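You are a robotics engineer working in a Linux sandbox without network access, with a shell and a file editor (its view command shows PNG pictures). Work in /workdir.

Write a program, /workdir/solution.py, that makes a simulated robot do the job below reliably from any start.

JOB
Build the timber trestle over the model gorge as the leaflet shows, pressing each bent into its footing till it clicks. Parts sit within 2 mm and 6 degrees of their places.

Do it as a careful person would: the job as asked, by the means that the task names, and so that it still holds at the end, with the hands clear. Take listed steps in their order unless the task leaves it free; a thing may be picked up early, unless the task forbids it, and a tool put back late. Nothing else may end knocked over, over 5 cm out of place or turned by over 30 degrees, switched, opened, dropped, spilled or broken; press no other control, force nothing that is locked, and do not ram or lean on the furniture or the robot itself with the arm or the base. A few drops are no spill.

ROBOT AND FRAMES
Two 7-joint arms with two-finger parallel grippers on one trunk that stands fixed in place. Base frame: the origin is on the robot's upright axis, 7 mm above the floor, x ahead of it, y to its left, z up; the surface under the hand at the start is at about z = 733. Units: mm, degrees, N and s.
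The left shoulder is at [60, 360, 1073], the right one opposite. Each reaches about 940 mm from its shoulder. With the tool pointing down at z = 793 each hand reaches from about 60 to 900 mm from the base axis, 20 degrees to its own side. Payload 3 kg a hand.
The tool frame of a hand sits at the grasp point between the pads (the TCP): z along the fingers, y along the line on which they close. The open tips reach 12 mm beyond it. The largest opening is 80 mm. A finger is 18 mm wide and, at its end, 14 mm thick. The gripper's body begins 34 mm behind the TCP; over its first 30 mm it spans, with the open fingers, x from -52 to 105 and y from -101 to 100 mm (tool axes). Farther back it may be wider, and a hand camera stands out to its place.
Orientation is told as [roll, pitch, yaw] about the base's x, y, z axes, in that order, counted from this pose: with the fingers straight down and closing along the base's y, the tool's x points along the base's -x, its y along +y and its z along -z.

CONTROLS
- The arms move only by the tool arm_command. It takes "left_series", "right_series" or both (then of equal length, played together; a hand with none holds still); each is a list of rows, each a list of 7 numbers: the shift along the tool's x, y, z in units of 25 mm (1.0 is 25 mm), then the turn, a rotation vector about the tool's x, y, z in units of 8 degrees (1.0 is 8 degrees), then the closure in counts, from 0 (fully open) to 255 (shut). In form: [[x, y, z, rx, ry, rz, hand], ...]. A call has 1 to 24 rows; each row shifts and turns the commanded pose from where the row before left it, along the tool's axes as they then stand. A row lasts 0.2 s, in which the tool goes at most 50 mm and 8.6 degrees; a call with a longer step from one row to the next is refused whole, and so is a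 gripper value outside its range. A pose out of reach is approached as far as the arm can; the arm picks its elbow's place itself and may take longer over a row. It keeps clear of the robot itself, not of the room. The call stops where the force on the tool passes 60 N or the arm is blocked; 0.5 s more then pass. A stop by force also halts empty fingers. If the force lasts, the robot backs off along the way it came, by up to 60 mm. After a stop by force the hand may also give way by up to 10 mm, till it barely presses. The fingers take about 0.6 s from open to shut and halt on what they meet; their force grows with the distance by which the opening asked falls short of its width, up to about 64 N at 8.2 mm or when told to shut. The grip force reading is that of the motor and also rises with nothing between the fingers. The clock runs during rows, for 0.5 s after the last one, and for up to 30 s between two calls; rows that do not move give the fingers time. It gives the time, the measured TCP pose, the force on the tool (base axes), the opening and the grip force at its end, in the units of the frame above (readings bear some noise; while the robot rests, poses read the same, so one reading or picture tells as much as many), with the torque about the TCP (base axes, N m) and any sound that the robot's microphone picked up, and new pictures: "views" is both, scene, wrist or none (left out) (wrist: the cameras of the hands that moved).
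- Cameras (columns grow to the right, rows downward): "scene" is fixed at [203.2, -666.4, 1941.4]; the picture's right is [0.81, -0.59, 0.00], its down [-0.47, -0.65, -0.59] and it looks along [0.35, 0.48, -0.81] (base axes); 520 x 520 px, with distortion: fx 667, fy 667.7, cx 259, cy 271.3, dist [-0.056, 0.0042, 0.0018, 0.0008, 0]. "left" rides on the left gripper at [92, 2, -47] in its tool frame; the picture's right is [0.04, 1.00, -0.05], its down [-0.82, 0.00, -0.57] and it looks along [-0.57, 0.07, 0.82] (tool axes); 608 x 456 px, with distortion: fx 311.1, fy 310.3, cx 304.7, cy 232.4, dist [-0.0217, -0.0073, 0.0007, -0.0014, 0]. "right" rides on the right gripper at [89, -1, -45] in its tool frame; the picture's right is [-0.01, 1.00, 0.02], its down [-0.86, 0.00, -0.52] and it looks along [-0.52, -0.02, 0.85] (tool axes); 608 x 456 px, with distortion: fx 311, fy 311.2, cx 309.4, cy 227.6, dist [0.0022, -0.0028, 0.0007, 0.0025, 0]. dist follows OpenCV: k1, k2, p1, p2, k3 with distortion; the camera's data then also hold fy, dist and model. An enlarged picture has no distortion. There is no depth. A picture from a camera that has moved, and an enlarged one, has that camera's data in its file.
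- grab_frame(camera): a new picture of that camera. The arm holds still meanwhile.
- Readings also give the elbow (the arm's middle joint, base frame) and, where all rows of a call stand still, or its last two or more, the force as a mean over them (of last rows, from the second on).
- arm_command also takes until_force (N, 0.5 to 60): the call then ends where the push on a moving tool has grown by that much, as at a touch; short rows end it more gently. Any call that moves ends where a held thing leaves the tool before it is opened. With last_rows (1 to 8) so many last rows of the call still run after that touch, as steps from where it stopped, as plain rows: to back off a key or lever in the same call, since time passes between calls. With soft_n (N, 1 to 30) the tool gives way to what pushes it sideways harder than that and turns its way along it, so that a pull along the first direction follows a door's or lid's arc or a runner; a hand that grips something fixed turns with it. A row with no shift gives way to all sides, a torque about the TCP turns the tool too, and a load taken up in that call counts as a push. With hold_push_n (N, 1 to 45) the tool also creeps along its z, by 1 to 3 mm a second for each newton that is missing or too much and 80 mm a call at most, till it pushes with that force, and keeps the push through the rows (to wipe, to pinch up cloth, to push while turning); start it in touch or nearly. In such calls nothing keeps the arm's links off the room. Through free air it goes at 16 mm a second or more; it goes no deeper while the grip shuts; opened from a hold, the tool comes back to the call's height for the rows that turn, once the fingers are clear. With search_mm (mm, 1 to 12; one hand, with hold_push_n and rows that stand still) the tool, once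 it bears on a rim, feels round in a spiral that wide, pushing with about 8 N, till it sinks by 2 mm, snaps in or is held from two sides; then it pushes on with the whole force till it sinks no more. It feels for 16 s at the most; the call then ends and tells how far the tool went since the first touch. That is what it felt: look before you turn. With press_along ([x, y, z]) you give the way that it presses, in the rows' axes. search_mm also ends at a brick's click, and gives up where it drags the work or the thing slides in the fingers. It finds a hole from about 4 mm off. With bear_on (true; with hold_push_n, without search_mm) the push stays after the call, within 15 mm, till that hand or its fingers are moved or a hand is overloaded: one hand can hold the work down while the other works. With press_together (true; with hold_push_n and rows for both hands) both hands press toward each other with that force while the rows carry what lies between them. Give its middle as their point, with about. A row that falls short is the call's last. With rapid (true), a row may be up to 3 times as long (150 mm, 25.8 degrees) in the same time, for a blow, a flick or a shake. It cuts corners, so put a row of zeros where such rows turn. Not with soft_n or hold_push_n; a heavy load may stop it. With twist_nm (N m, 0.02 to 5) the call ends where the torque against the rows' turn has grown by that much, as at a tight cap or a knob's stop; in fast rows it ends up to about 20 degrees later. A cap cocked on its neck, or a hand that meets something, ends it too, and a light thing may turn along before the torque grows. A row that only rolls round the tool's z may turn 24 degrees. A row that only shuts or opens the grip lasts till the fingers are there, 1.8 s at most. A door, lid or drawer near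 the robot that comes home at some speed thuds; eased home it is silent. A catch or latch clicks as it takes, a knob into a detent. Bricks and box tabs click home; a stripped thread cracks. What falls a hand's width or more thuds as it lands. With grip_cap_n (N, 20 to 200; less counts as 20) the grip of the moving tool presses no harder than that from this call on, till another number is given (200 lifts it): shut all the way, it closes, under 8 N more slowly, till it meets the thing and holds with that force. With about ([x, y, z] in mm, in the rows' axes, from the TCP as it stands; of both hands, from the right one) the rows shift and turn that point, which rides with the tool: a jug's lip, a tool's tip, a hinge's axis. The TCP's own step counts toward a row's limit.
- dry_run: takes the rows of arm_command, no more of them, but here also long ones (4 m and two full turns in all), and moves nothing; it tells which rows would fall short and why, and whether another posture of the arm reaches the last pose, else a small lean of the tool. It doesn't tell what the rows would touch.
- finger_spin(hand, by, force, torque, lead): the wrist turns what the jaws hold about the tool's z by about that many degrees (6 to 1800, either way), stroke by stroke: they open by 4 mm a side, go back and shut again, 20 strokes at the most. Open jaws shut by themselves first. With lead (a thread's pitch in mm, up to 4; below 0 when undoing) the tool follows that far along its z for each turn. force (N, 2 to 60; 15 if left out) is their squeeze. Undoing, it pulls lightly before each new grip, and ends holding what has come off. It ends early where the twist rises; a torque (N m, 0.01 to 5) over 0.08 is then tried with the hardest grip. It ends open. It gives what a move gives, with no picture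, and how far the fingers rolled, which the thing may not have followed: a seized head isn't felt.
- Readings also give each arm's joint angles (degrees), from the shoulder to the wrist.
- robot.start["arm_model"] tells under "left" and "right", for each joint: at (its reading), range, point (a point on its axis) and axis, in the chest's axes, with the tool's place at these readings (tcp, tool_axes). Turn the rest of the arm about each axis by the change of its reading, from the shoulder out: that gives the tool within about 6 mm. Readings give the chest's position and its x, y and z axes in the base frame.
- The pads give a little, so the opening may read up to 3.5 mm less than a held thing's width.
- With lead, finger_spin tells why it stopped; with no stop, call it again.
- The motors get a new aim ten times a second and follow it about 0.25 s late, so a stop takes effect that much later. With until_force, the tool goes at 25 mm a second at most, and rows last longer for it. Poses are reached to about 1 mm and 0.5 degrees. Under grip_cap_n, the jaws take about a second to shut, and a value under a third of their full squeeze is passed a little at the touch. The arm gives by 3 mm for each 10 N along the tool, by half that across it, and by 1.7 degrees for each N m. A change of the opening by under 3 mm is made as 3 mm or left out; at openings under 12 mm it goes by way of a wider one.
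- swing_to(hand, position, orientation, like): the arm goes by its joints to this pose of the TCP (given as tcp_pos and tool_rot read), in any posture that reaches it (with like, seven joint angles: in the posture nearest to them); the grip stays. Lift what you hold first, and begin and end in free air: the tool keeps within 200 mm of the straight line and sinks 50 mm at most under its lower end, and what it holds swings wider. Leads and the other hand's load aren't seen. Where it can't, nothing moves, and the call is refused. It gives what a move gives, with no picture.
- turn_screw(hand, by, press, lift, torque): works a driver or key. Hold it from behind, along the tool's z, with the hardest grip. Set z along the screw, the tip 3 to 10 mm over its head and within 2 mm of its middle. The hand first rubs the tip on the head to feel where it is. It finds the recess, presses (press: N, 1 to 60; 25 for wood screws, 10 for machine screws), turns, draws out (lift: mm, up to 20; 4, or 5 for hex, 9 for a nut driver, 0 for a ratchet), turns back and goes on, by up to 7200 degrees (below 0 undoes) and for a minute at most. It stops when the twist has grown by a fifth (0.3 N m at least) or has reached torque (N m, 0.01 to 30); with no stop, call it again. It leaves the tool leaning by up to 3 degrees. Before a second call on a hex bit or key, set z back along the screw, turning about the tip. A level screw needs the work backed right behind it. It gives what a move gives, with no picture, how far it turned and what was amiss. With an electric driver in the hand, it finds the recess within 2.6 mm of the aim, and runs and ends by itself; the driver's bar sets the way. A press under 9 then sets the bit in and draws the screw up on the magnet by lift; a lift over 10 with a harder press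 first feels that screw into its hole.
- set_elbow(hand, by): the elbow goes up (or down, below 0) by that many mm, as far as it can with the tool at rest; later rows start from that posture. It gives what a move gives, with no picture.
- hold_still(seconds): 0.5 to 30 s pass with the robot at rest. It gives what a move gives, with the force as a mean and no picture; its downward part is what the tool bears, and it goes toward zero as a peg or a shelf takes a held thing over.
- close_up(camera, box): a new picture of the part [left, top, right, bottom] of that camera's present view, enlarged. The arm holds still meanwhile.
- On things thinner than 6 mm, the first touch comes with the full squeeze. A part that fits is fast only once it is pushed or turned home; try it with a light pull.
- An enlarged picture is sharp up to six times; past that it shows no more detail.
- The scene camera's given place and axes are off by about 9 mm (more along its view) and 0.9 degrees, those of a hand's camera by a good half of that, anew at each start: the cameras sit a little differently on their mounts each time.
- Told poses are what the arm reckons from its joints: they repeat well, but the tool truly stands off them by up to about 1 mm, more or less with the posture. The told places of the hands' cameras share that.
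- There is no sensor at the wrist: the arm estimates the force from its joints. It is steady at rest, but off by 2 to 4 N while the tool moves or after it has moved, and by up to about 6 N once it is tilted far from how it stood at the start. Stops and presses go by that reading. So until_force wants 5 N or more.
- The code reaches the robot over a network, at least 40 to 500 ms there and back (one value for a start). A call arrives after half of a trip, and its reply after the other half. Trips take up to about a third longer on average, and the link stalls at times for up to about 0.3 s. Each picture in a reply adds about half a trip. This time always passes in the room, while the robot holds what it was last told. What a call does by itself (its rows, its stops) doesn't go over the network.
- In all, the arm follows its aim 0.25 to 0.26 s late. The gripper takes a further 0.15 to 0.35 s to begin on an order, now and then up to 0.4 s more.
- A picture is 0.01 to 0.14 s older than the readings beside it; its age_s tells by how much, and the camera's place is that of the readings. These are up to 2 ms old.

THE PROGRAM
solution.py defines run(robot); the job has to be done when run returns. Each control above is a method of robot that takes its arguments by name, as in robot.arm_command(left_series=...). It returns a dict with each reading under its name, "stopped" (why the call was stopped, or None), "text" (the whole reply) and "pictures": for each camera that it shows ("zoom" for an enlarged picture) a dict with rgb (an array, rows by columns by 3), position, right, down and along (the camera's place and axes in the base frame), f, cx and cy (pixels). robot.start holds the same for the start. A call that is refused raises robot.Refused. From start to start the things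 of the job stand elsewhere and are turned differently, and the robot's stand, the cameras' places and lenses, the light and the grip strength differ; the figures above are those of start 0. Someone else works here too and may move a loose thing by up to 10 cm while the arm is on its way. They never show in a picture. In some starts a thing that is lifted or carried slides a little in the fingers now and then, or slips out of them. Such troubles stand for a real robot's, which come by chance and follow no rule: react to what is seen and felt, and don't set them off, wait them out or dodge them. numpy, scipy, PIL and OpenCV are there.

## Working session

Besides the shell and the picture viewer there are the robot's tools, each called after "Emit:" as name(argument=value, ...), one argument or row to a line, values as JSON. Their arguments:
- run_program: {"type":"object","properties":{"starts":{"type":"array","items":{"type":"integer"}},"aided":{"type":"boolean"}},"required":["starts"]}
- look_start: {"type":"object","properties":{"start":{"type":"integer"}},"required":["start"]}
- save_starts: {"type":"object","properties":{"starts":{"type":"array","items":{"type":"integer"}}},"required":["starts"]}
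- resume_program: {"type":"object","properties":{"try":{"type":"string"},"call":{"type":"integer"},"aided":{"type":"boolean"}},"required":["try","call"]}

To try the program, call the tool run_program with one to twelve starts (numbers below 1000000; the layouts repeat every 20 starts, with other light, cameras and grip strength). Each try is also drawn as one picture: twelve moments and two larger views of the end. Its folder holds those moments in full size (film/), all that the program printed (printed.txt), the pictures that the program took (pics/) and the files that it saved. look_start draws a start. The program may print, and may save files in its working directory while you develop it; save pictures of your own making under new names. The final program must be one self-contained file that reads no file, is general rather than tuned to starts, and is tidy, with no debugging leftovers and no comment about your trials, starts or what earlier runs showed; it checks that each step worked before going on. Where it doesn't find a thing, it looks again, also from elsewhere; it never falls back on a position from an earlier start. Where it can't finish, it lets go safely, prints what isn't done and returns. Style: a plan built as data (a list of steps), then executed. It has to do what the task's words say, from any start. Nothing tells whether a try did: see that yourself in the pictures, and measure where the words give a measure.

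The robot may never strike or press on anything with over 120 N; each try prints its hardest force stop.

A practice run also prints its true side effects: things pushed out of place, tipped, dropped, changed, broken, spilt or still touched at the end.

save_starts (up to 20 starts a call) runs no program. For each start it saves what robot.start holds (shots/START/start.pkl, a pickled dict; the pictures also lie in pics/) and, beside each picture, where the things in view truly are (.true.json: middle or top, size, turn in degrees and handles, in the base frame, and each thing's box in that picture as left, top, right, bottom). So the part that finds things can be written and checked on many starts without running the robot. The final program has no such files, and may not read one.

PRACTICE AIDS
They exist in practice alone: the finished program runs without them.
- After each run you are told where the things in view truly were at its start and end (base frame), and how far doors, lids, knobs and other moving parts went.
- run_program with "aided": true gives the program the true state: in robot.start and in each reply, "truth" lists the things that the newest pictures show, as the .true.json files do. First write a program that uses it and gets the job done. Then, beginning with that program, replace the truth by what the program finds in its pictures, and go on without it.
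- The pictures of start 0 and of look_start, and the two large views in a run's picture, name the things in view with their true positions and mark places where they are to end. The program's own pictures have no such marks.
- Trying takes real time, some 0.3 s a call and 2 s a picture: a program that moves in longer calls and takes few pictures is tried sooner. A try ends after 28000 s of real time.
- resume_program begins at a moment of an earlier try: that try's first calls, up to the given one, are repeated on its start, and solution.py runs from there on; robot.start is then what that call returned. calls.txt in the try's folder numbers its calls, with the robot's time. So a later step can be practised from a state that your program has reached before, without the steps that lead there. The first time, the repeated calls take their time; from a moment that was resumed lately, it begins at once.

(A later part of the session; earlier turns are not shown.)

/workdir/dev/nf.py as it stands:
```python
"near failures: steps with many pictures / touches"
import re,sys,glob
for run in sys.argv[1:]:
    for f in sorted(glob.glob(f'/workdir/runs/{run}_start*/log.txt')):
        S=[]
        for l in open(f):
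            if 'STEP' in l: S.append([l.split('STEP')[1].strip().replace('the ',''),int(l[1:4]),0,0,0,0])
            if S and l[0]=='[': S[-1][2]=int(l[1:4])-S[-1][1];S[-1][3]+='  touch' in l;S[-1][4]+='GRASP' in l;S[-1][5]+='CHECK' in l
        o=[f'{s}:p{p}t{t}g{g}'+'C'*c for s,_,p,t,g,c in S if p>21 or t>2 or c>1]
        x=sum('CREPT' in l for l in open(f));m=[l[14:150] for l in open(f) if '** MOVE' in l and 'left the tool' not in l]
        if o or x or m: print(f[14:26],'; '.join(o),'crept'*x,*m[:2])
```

Emit:
run_program(
  starts=[120,121,122,123,124,125,126,127,128,129],
  aided=true,
)

```text
start 120: the program ran to its end; ended at 1371 s after 776 calls; force stops 0; side effects: none; picture: runs/051_start120/film.png
truly, at the start (base frame, mm): stone abutment middle [792.0, -232.0, 755.0], turned -142.0 degrees; fire barrel platform middle [490.0, -77.0, 742.0], turned -86.0 degrees; stone abutment middle [872.0, -280.0, 742.0], turned -152.0 degrees; fire barrel platform middle [536.0, -210.0, 742.0], turned -104.0 degrees; stringer span middle [631.0, -225.0, 752.0], turned -84.0 degrees; stringer span middle [685.0, -220.0, 752.0], turned -84.0 degrees; stringer span middle [739.0, -215.0, 752.0], turned -84.0 degrees; bridge track middle [635.0, 5.0, 758.0], turned -84.0 degrees; short trestle bent middle [598.0, 295.0, 765.0], turned 85.0 degrees; medium trestle bent middle [712.0, 248.0, 775.0], turned 93.0 degrees; tall trestle bent middle [621.0, 201.0, 781.0], turned 93.0 degrees; medium trestle bent middle [713.0, 301.0, 775.0], turned 83.0 degrees; short trestle bent middle [615.0, 228.0, 765.0], turned 96.0 degrees; model gorge middle [713.0, 13.0, 779.0], turned -84.0 degrees
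truly, at the end (base frame, mm): stone abutment middle [701.0, 142.0, 816.0], turned -84.0 degrees; fire barrel platform middle [745.0, -31.0, 834.0], turned -85.0 degrees; stone abutment middle [726.0, -117.0, 816.0], turned -84.0 degrees; fire barrel platform middle [682.0, 57.0, 834.0], turned -85.0 degrees; stringer span middle [713.0, 12.0, 830.0], turned -85.0 degrees; stringer span middle [704.0, 105.0, 830.0], turned -85.0 degrees; stringer span middle [722.0, -81.0, 830.0], turned -85.0 degrees; bridge track middle [714.0, 12.0, 837.0], turned -85.0 degrees; short trestle bent middle [704.0, 105.0, 808.0], turned 95.0 degrees; medium trestle bent middle [709.0, 59.0, 799.0], turned 95.0 degrees; tall trestle bent middle [713.0, 12.0, 793.0], turned 96.0 degrees; medium trestle bent middle [718.0, -34.0, 799.0], turned 96.0 degrees; short trestle bent middle [722.0, -81.0, 808.0], turned 96.0 degrees
The trestle is built.

start 121: the program ran to its end; ended at 1630 s after 803 calls; force stops 0; side effects: none; picture: runs/051_start121/film.png
truly, at the start (base frame, mm): stone abutment middle [809.0, -165.0, 758.0], turned -51.0 degrees; fire barrel platform middle [543.0, -233.0, 745.0], turned 103.0 degrees; stone abutment middle [773.0, -325.0, 758.0], turned -164.0 degrees; fire barrel platform middle [566.0, 64.0, 759.0], turned 85.0 degrees; stringer span middle [601.0, -282.0, 755.0], turned -90.0 degrees; stringer span middle [658.0, -282.0, 755.0], turned -90.0 degrees; stringer span middle [716.0, -281.0, 755.0], turned -90.0 degrees; bridge track middle [627.0, -39.0, 762.0], turned -90.0 degrees; short trestle bent middle [608.0, 225.0, 770.0], turned 87.0 degrees; medium trestle bent middle [761.0, 179.0, 780.0], turned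 93.0 degrees; tall trestle bent middle [612.0, 176.0, 787.0], turned 85.0 degrees; medium trestle bent middle [742.0, 232.0, 780.0], turned 90.0 degrees; short trestle bent middle [628.0, 199.0, 770.0], turned -90.0 degrees; model gorge middle [711.0, -38.0, 784.0], turned -90.0 degrees; trestle board middle [689.0, -38.0, 747.0], turned -90.0 degrees
truly, at the end (base frame, mm): stone abutment middle [710.0, 100.0, 824.0], turned -90.0 degrees; fire barrel platform middle [740.0, -87.0, 842.0], turned 90.0 degrees; stone abutment middle [712.0, -176.0, 824.0], turned -91.0 degrees; fire barrel platform middle [682.0, 12.0, 842.0], turned 90.0 degrees; stringer span middle [711.0, 62.0, 839.0], turned -90.0 degrees; stringer span middle [711.0, -38.0, 839.0], turned -90.0 degrees; stringer span middle [711.0, -137.0, 839.0], turned -90.0 degrees; bridge track middle [711.0, -37.0, 846.0], turned -90.0 degrees; short trestle bent middle [711.0, -137.0, 816.0], turned 90.0 degrees; medium trestle bent middle [711.0, 12.0, 806.0], turned 90.0 degrees; tall trestle bent middle [711.0, -38.0, 799.0], turned 90.0 degrees; medium trestle bent middle [711.0, -87.0, 806.0], turned 90.0 degrees; short trestle bent middle [710.0, 61.0, 816.0], turned -90.0 degrees
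Setback (clear the track in the middle): stopped in row 11 (left hand): the held thing left the tool; the commanded pose is now the measured one.
The trestle is built.

start 122: the program ran to its end; ended at 1417 s after 820 calls; force stops 0; side effects: none; picture: runs/051_start122/film.png
truly, at the start (base frame, mm): stone abutment middle [708.0, -310.0, 765.0], turned -70.0 degrees; fire barrel platform middle [538.0, 122.0, 766.0], turned -153.0 degrees; stone abutment middle [808.0, -241.0, 751.0], turned -136.0 degrees; fire barrel platform middle [497.0, 2.0, 752.0], turned -9.0 degrees; stringer span middle [542.0, -246.0, 762.0], turned -92.0 degrees; stringer span middle [600.0, -249.0, 762.0], turned -92.0 degrees; stringer span middle [657.0, -251.0, 762.0], turned -92.0 degrees; bridge track middle [581.0, -6.0, 769.0], turned -93.0 degrees; short trestle bent middle [595.0, 275.0, 777.0], turned -92.0 degrees; medium trestle bent middle [706.0, 221.0, 786.0], turned 88.0 degrees; tall trestle bent middle [599.0, 166.0, 793.0], turned 104.0 degrees; medium trestle bent middle [690.0, 256.0, 786.0], turned 78.0 degrees; short trestle bent middle [599.0, 246.0, 777.0], turned 87.0 degrees; model gorge middle [663.0, -10.0, 791.0], turned -92.0 degrees; trestle board middle [642.0, -9.0, 753.0], turned -92.0 degrees; contact cleaner can middle [889.0, -427.0, 808.0], turned 139.0 degrees
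truly, at the end (base frame, mm): stone abutment middle [658.0, -147.0, 830.0], turned -94.0 degrees; fire barrel platform middle [690.0, -60.0, 849.0], turned 177.0 degrees; stone abutment middle [670.0, 128.0, 830.0], turned -93.0 degrees; fire barrel platform middle [637.0, 41.0, 849.0], turned -3.0 degrees; stringer span middle [668.0, 89.0, 845.0], turned -92.0 degrees; stringer span middle [664.0, -9.0, 845.0], turned -93.0 degrees; stringer span middle [659.0, -108.0, 845.0], turned -92.0 degrees; bridge track middle [664.0, -9.0, 852.0], turned -92.0 degrees; short trestle bent middle [668.0, 89.0, 822.0], turned -92.0 degrees; medium trestle bent middle [666.0, 40.0, 812.0], turned 87.0 degrees; tall trestle bent middle [663.0, -10.0, 805.0], turned 87.0 degrees; medium trestle bent middle [661.0, -59.0, 812.0], turned 88.0 degrees; short trestle bent middle [659.0, -108.0, 822.0], turned 87.0 degrees
Setback (fit the stringer in the middle): it is no longer where it was.
Setback (fit the platform on the right): it has slid too far in the fingers.
The trestle is built.

start 123: the program ran to its end; ended at 1635 s after 756 calls; force stops 0; side effects: none; picture: runs/051_start123/film.png
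truly, at the start (base frame, mm): stone abutment middle [735.0, -157.0, 762.0], turned 177.0 degrees; fire barrel platform middle [559.0, 205.0, 762.0], turned 55.0 degrees; stone abutment middle [778.0, -232.0, 749.0], turned 2.0 degrees; fire barrel platform middle [482.0, -263.0, 749.0], turned -34.0 degrees; stringer span middle [545.0, -289.0, 759.0], turned -93.0 degrees; stringer span middle [601.0, -293.0, 759.0], turned -93.0 degrees; stringer span middle [657.0, -296.0, 759.0], turned -93.0 degrees; bridge track middle [586.0, -55.0, 765.0], turned -93.0 degrees; short trestle bent middle [619.0, 206.0, 773.0], turned 82.0 degrees; medium trestle bent middle [715.0, 187.0, 782.0], turned 99.0 degrees; tall trestle bent middle [593.0, 153.0, 789.0], turned 95.0 degrees; medium trestle bent middle [698.0, 232.0, 782.0], turned 74.0 degrees; short trestle bent middle [602.0, 176.0, 773.0], turned 87.0 degrees; model gorge middle [667.0, -60.0, 787.0], turned -93.0 degrees; trestle board middle [646.0, -59.0, 750.0], turned -93.0 degrees; trestle leaflet middle [899.0, -86.0, 865.0], turned -91.0 degrees
truly, at the end (base frame, mm): stone abutment middle [676.0, 75.0, 825.0], turned 86.0 degrees; fire barrel platform middle [643.0, -9.0, 843.0], turned -4.0 degrees; stone abutment middle [659.0, -193.0, 825.0], turned 85.0 degrees; fire barrel platform middle [692.0, -109.0, 843.0], turned -5.0 degrees; stringer span middle [674.0, 37.0, 840.0], turned -94.0 degrees; stringer span middle [668.0, -60.0, 840.0], turned -94.0 degrees; stringer span middle [662.0, -156.0, 840.0], turned -94.0 degrees; bridge track middle [668.0, -59.0, 847.0], turned -94.0 degrees; short trestle bent middle [674.0, 37.0, 817.0], turned 87.0 degrees; medium trestle bent middle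 [671.0, -11.0, 808.0], turned 86.0 degrees; tall trestle bent middle [668.0, -59.0, 801.0], turned 86.0 degrees; medium trestle bent middle [665.0, -108.0, 808.0], turned 87.0 degrees; short trestle bent middle [661.0, -156.0, 817.0], turned 86.0 degrees
The trestle is built.

start 124: the program ran to its end; ended at 1551 s after 857 calls; force stops 0; side effects: none; picture: runs/051_start124/film.png
truly, at the start (base frame, mm): stone abutment middle [734.0, -268.0, 763.0], turned 29.0 degrees; fire barrel platform middle [576.0, 269.0, 748.0], turned 160.0 degrees; stone abutment middle [783.0, -240.0, 750.0], turned -48.0 degrees; fire barrel platform middle [527.0, 14.0, 763.0], turned 137.0 degrees; stringer span middle [537.0, -302.0, 760.0], turned -94.0 degrees; stringer span middle [593.0, -306.0, 760.0], turned -94.0 degrees; stringer span middle [648.0, -310.0, 760.0], turned -94.0 degrees; bridge track middle [581.0, -69.0, 766.0], turned -94.0 degrees; short trestle bent middle [604.0, 220.0, 774.0], turned 90.0 degrees; medium trestle bent middle [710.0, 148.0, 783.0], turned 86.0 degrees; tall trestle bent middle [585.0, 98.0, 790.0], turned 94.0 degrees; medium trestle bent middle [709.0, 182.0, 783.0], turned 90.0 degrees; short trestle bent middle [600.0, 161.0, 774.0], turned 86.0 degrees; contact cleaner can middle [711.0, 390.0, 806.0], turned -139.0 degrees; model gorge middle [662.0, -75.0, 788.0], turned -94.0 degrees; trestle board middle [641.0, -73.0, 751.0], turned -94.0 degrees
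truly, at the end (base frame, mm): stone abutment middle [671.0, 58.0, 826.0], turned -95.0 degrees; fire barrel platform middle [686.0, -126.0, 844.0], turned 85.0 degrees; stone abutment middle [652.0, -209.0, 826.0], turned 85.0 degrees; fire barrel platform middle [638.0, -25.0, 844.0], turned 175.0 degrees; stringer span middle [669.0, 21.0, 840.0], turned -94.0 degrees; stringer span middle [662.0, -75.0, 840.0], turned -94.0 degrees; stringer span middle [654.0, -171.0, 840.0], turned -95.0 degrees; bridge track middle [662.0, -75.0, 847.0], turned -94.0 degrees; short trestle bent middle [669.0, 21.0, 818.0], turned 86.0 degrees; medium trestle bent middle [665.0, -27.0, 808.0], turned 86.0 degrees; tall trestle bent middle [662.0, -75.0, 802.0], turned 86.0 degrees; medium trestle bent middle [658.0, -123.0, 808.0], turned 86.0 degrees; short trestle bent middle [654.0, -171.0, 818.0], turned 85.0 degrees
The trestle is built.

start 125: the program ran to its end; ended at 1656 s after 796 calls; force stops 0; side effects: none; picture: runs/051_start125/film.png
truly, at the start (base frame, mm): stone abutment middle [704.0, -316.0, 743.0], turned 20.0 degrees; fire barrel platform middle [590.0, 9.0, 757.0], turned 7.0 degrees; stone abutment middle [774.0, -273.0, 757.0], turned 15.0 degrees; fire barrel platform middle [596.0, 131.0, 757.0], turned -120.0 degrees; stringer span middle [586.0, -204.0, 754.0], turned -96.0 degrees; stringer span middle [643.0, -210.0, 754.0], turned -96.0 degrees; stringer span middle [699.0, -217.0, 754.0], turned -96.0 degrees; bridge track middle [640.0, 32.0, 760.0], turned -96.0 degrees; short trestle bent middle [664.0, 282.0, 768.0], turned 97.0 degrees; medium trestle bent middle [785.0, 232.0, 778.0], turned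 86.0 degrees; tall trestle bent middle [663.0, 221.0, 785.0], turned 84.0 degrees; medium trestle bent middle [791.0, 277.0, 778.0], turned 77.0 degrees; short trestle bent middle [674.0, 250.0, 768.0], turned 77.0 degrees; instant glue bottle middle [551.0, 485.0, 792.0], turned -102.0 degrees; model gorge middle [722.0, 23.0, 782.0], turned -96.0 degrees; rail cleaner bottle middle [882.0, -369.0, 810.0], turned 49.0 degrees
truly, at the end (base frame, mm): stone abutment middle [707.0, -113.0, 821.0], turned 83.0 degrees; fire barrel platform middle [746.0, -29.0, 839.0], turned -7.0 degrees; stone abutment middle [738.0, 158.0, 821.0], turned 83.0 degrees; fire barrel platform middle [700.0, 74.0, 839.0], turned -97.0 degrees; stringer span middle [734.0, 120.0, 836.0], turned -96.0 degrees; stringer span middle [723.0, 22.0, 836.0], turned -97.0 degrees; stringer span middle [712.0, -75.0, 836.0], turned -96.0 degrees; bridge track middle [723.0, 22.0, 843.0], turned -96.0 degrees; short trestle bent middle [733.0, 120.0, 813.0], turned 84.0 degrees; medium trestle bent middle [728.0, 71.0, 803.0], turned 84.0 degrees; tall trestle bent middle [723.0, 23.0, 796.0], turned 83.0 degrees; medium trestle bent middle [717.0, -26.0, 803.0], turned 83.0 degrees; short trestle bent middle [712.0, -75.0, 813.0], turned 84.0 degrees; instant glue bottle middle [551.0, 485.0, 792.0], turned -102.0 degrees
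Setback (fit the stringer on the right): it is no longer where it was.
Setback (fit the track in the middle): stopped in row 4 (right hand): the held thing left the tool; the commanded pose is now the measured one.
The trestle is built.

start 126: the program ran to its end; ended at 1340 s after 718 calls; force stops 0; side effects: none; picture: runs/051_start126/film.png
truly, at the start (base frame, mm): stone abutment middle [807.0, -339.0, 745.0], turned 160.0 degrees; fire barrel platform middle [552.0, 127.0, 746.0], turned -176.0 degrees; stone abutment middle [837.0, -251.0, 758.0], turned 161.0 degrees; fire barrel platform middle [561.0, -212.0, 746.0], turned 45.0 degrees; stringer span middle [650.0, -218.0, 755.0], turned -86.0 degrees; stringer span middle [704.0, -215.0, 755.0], turned -86.0 degrees; stringer span middle [757.0, -211.0, 755.0], turned -86.0 degrees; bridge track middle [660.0, 9.0, 761.0], turned -86.0 degrees; short trestle bent middle [621.0, 289.0, 769.0], turned 83.0 degrees; medium trestle bent middle [753.0, 234.0, 778.0], turned 94.0 degrees; tall trestle bent middle [650.0, 189.0, 785.0], turned 94.0 degrees; medium trestle bent middle [747.0, 295.0, 778.0], turned 100.0 degrees; short trestle bent middle [647.0, 231.0, 769.0], turned 94.0 degrees; contact cleaner can middle [685.0, -489.0, 802.0], turned 151.0 degrees; model gorge middle [738.0, 15.0, 782.0], turned -86.0 degrees; trestle board middle [718.0, 13.0, 747.0], turned -86.0 degrees
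truly, at the end (base frame, mm): stone abutment middle [747.0, -114.0, 819.0], turned 93.0 degrees; fire barrel platform middle [768.0, -30.0, 836.0], turned -176.0 degrees; stone abutment middle [729.0, 143.0, 819.0], turned 94.0 degrees; fire barrel platform middle [708.0, 59.0, 836.0], turned 94.0 degrees; stringer span middle [731.0, 106.0, 833.0], turned -86.0 degrees; stringer span middle [745.0, -78.0, 833.0], turned -86.0 degrees; stringer span middle [738.0, 14.0, 833.0], turned -86.0 degrees; bridge track middle [738.0, 14.0, 840.0], turned -86.0 degrees; short trestle bent middle [732.0, 107.0, 811.0], turned 94.0 degrees; medium trestle bent middle [741.0, -32.0, 802.0], turned 94.0 degrees; tall trestle bent middle [738.0, 14.0, 796.0], turned 94.0 degrees; medium trestle bent middle [735.0, 61.0, 802.0], turned 94.0 degrees; short trestle bent middle [745.0, -78.0, 811.0], turned 94.0 degrees; contact cleaner can middle [685.0, -489.0, 802.0], turned 151.0 degrees
The trestle is built.

start 127: the program ran to its end; ended at 1634 s after 775 calls; force stops 0; side effects: none; picture: runs/051_start127/film.png
truly, at the start (base frame, mm): stone abutment middle [845.0, -279.0, 750.0], turned 130.0 degrees; fire barrel platform middle [650.0, 370.0, 751.0], turned -27.0 degrees; stone abutment middle [822.0, -73.0, 763.0], turned 123.0 degrees; fire barrel platform middle [567.0, 151.0, 751.0], turned 152.0 degrees; stringer span middle [657.0, -203.0, 761.0], turned -84.0 degrees; stringer span middle [711.0, -197.0, 761.0], turned -84.0 degrees; stringer span middle [765.0, -191.0, 761.0], turned -84.0 degrees; bridge track middle [658.0, 27.0, 766.0], turned -84.0 degrees; short trestle bent middle [613.0, 268.0, 774.0], turned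 111.0 degrees; medium trestle bent middle [721.0, 267.0, 783.0], turned 104.0 degrees; tall trestle bent middle [637.0, 187.0, 790.0], turned 91.0 degrees; medium trestle bent middle [737.0, 302.0, 783.0], turned 96.0 degrees; short trestle bent middle [613.0, 233.0, 774.0], turned 93.0 degrees; rail cleaner bottle middle [732.0, 452.0, 818.0], turned -83.0 degrees; model gorge middle [736.0, 35.0, 788.0], turned -84.0 degrees; trestle board middle [715.0, 33.0, 752.0], turned -84.0 degrees
truly, at the end (base frame, mm): stone abutment middle [722.0, 164.0, 825.0], turned 97.0 degrees; fire barrel platform middle [704.0, 78.0, 842.0], turned -84.0 degrees; stone abutment middle [750.0, -94.0, 825.0], turned 96.0 degrees; fire barrel platform middle [768.0, -9.0, 842.0], turned 96.0 degrees; stringer span middle [726.0, 127.0, 839.0], turned -84.0 degrees; stringer span middle [736.0, 35.0, 839.0], turned -84.0 degrees; stringer span middle [746.0, -58.0, 839.0], turned -84.0 degrees; bridge track middle [737.0, 35.0, 846.0], turned -84.0 degrees; short trestle bent middle [726.0, 127.0, 817.0], turned 96.0 degrees; medium trestle bent middle [741.0, -12.0, 808.0], turned 96.0 degrees; tall trestle bent middle [736.0, 35.0, 801.0], turned 96.0 degrees; medium trestle bent middle [731.0, 81.0, 808.0], turned 96.0 degrees; short trestle bent middle [746.0, -58.0, 817.0], turned 96.0 degrees
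The trestle is built.

start 128: the program ran to its end; ended at 1540 s after 836 calls; force stops 0; side effects: none; picture: runs/051_start128/film.png
truly, at the start (base frame, mm): stone abutment middle [817.0, -92.0, 756.0], turned 120.0 degrees; fire barrel platform middle [610.0, 225.0, 756.0], turned -142.0 degrees; stone abutment middle [843.0, -288.0, 744.0], turned -20.0 degrees; fire barrel platform middle [512.0, -67.0, 743.0], turned 104.0 degrees; stringer span middle [635.0, -197.0, 753.0], turned -89.0 degrees; stringer span middle [688.0, -196.0, 753.0], turned -89.0 degrees; stringer span middle [742.0, -196.0, 753.0], turned -89.0 degrees; bridge track middle [658.0, 30.0, 759.0], turned -89.0 degrees; short trestle bent middle [654.0, 310.0, 766.0], turned 87.0 degrees; medium trestle bent middle [769.0, 265.0, 776.0], turned -96.0 degrees; tall trestle bent middle [662.0, 193.0, 782.0], turned 103.0 degrees; medium trestle bent middle [772.0, 309.0, 776.0], turned 91.0 degrees; short trestle bent middle [653.0, 274.0, 766.0], turned 78.0 degrees; model gorge middle [736.0, 31.0, 780.0], turned -89.0 degrees; trestle board middle [716.0, 31.0, 745.0], turned -89.0 degrees
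truly, at the end (base frame, mm): stone abutment middle [738.0, -99.0, 817.0], turned 91.0 degrees; fire barrel platform middle [764.0, -16.0, 834.0], turned -89.0 degrees; stone abutment middle [735.0, 159.0, 817.0], turned -89.0 degrees; fire barrel platform middle [709.0, 76.0, 834.0], turned -179.0 degrees; stringer span middle [735.0, 123.0, 831.0], turned -89.0 degrees; stringer span middle [737.0, -62.0, 831.0], turned 91.0 degrees; stringer span middle [736.0, 30.0, 831.0], turned -90.0 degrees; bridge track middle [736.0, 30.0, 837.0], turned -89.0 degrees; short trestle bent middle [736.0, 123.0, 809.0], turned 90.0 degrees; medium trestle bent middle [737.0, -16.0, 800.0], turned -89.0 degrees; tall trestle bent middle [737.0, 30.0, 793.0], turned 90.0 degrees; medium trestle bent middle [736.0, 76.0, 800.0], turned 91.0 degrees; short trestle bent middle [738.0, -62.0, 809.0], turned 91.0 degrees
Setback (fit the stringer on the left): it is no longer where it was.
The trestle is built.

start 129: the program ran to its end; ended at 1391 s after 739 calls; force stops 0; side effects: none; picture: runs/051_start129/film.png
truly, at the start (base frame, mm): stone abutment middle [781.0, -194.0, 759.0], turned 23.0 degrees; fire barrel platform middle [520.0, 227.0, 746.0], turned -108.0 degrees; stone abutment middle [822.0, -352.0, 746.0], turned 134.0 degrees; fire barrel platform middle [523.0, -87.0, 746.0], turned -103.0 degrees; stringer span middle [579.0, -299.0, 756.0], turned -91.0 degrees; stringer span middle [635.0, -300.0, 756.0], turned -91.0 degrees; stringer span middle [691.0, -300.0, 756.0], turned -91.0 degrees; bridge track middle [609.0, -63.0, 763.0], turned -91.0 degrees; short trestle bent middle [614.0, 212.0, 770.0], turned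 89.0 degrees; medium trestle bent middle [724.0, 163.0, 780.0], turned 89.0 degrees; tall trestle bent middle [626.0, 106.0, 787.0], turned 94.0 degrees; medium trestle bent middle [731.0, 234.0, 780.0], turned 105.0 degrees; short trestle bent middle [613.0, 169.0, 770.0], turned 89.0 degrees; contact cleaner can middle [870.0, 351.0, 802.0], turned 52.0 degrees; model gorge middle [690.0, -64.0, 784.0], turned -91.0 degrees; trestle board middle [669.0, -64.0, 748.0], turned -91.0 degrees
truly, at the end (base frame, mm): stone abutment middle [689.0, -198.0, 823.0], turned 89.0 degrees; fire barrel platform middle [662.0, -15.0, 841.0], turned -91.0 degrees; stone abutment middle [691.0, 71.0, 823.0], turned 89.0 degrees; fire barrel platform middle [718.0, -112.0, 841.0], turned -91.0 degrees; stringer span middle [691.0, 33.0, 837.0], turned -91.0 degrees; stringer span middle [690.0, -64.0, 837.0], turned -90.0 degrees; stringer span middle [689.0, -160.0, 837.0], turned -91.0 degrees; bridge track middle [690.0, -63.0, 844.0], turned -90.0 degrees; short trestle bent middle [691.0, 33.0, 815.0], turned 89.0 degrees; medium trestle bent middle [689.0, -112.0, 805.0], turned 90.0 degrees; tall trestle bent middle [690.0, -64.0, 799.0], turned 90.0 degrees; medium trestle bent middle [690.0, -15.0, 805.0], turned 89.0 degrees; short trestle bent middle [689.0, -160.0, 815.0], turned 90.0 degrees
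The trestle is built.
```

```bash
cd /workdir && cat dev/final.sh && sh dev/final.sh && wc -l solution.py && python3 dev/nf.py 051 | head -60
```

```text
cd /workdir; cat src/*.py | grep -v '^ *say(' | python3 -c "import sys;print(sys.stdin.read().rstrip())" > solution.py; python3 -c "import solution"
python3 - <<'P'
import ast,collections,builtins
src=open('/workdir/solution.py').read();t=ast.parse(src)
loads=collections.Counter();defs=set()
for n in ast.walk(t):
    if isinstance(n,ast.Name): (loads.update([n.id]) if isinstance(n.ctx,ast.Load) else defs.add(n.id))
    elif isinstance(n,ast.Attribute): (loads.update([n.attr]) if isinstance(n.ctx,ast.Load) else defs.add(n.attr))
    elif isinstance(n,(ast.FunctionDef,ast.ClassDef)): defs.add(n.name)
    elif isinstance(n,ast.arg): defs.add(n.arg)
    elif isinstance(n,ast.alias): defs.add(n.asname or n.name)
    elif isinstance(n,ast.ExceptHandler) and n.name: defs.add(n.name)
print('unused',sorted(d for d in defs if not loads[d]))
print('undefined',sorted({n.id for n in ast.walk(t) if isinstance(n,ast.Name)}-defs-set(dir(builtins))))
print('lines',src.count('\n'),'long',[i+1 for i,l in enumerate(src.splitlines()) if len(l)>132])
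P
unused ['_', '__str__', 'run']
undefined []
lines 2133 long []
2133 solution.py
051_start120  creptcreptcreptcrept
051_start121  crept
051_start122 fit platform on right:p24t1g2 
051_start124   ** MOVE right None  [593.5 162.6 838.3] [600.4  160.9  840.21] [-0.48  0.03 -4.  ] [-1.1  0.6  0.2] 80.0 [27.5, 55.4, 24.7, 72.4, -24.3, ** MOVE right None  [593.2 162.9 810.3] [600.24 161.27 812.25] [-0.01  0.09 -4.16] [-2.   1.2  0.3] 19.5 [27.9, 57.9, 23.9, 72.2, -24.7,
051_start125 fit track in middle:p28t1g2 crept
051_start128 fit stringer on left:p25t1g2 creptcrept
051_start129 fit track in middle:p28t2g1 
```

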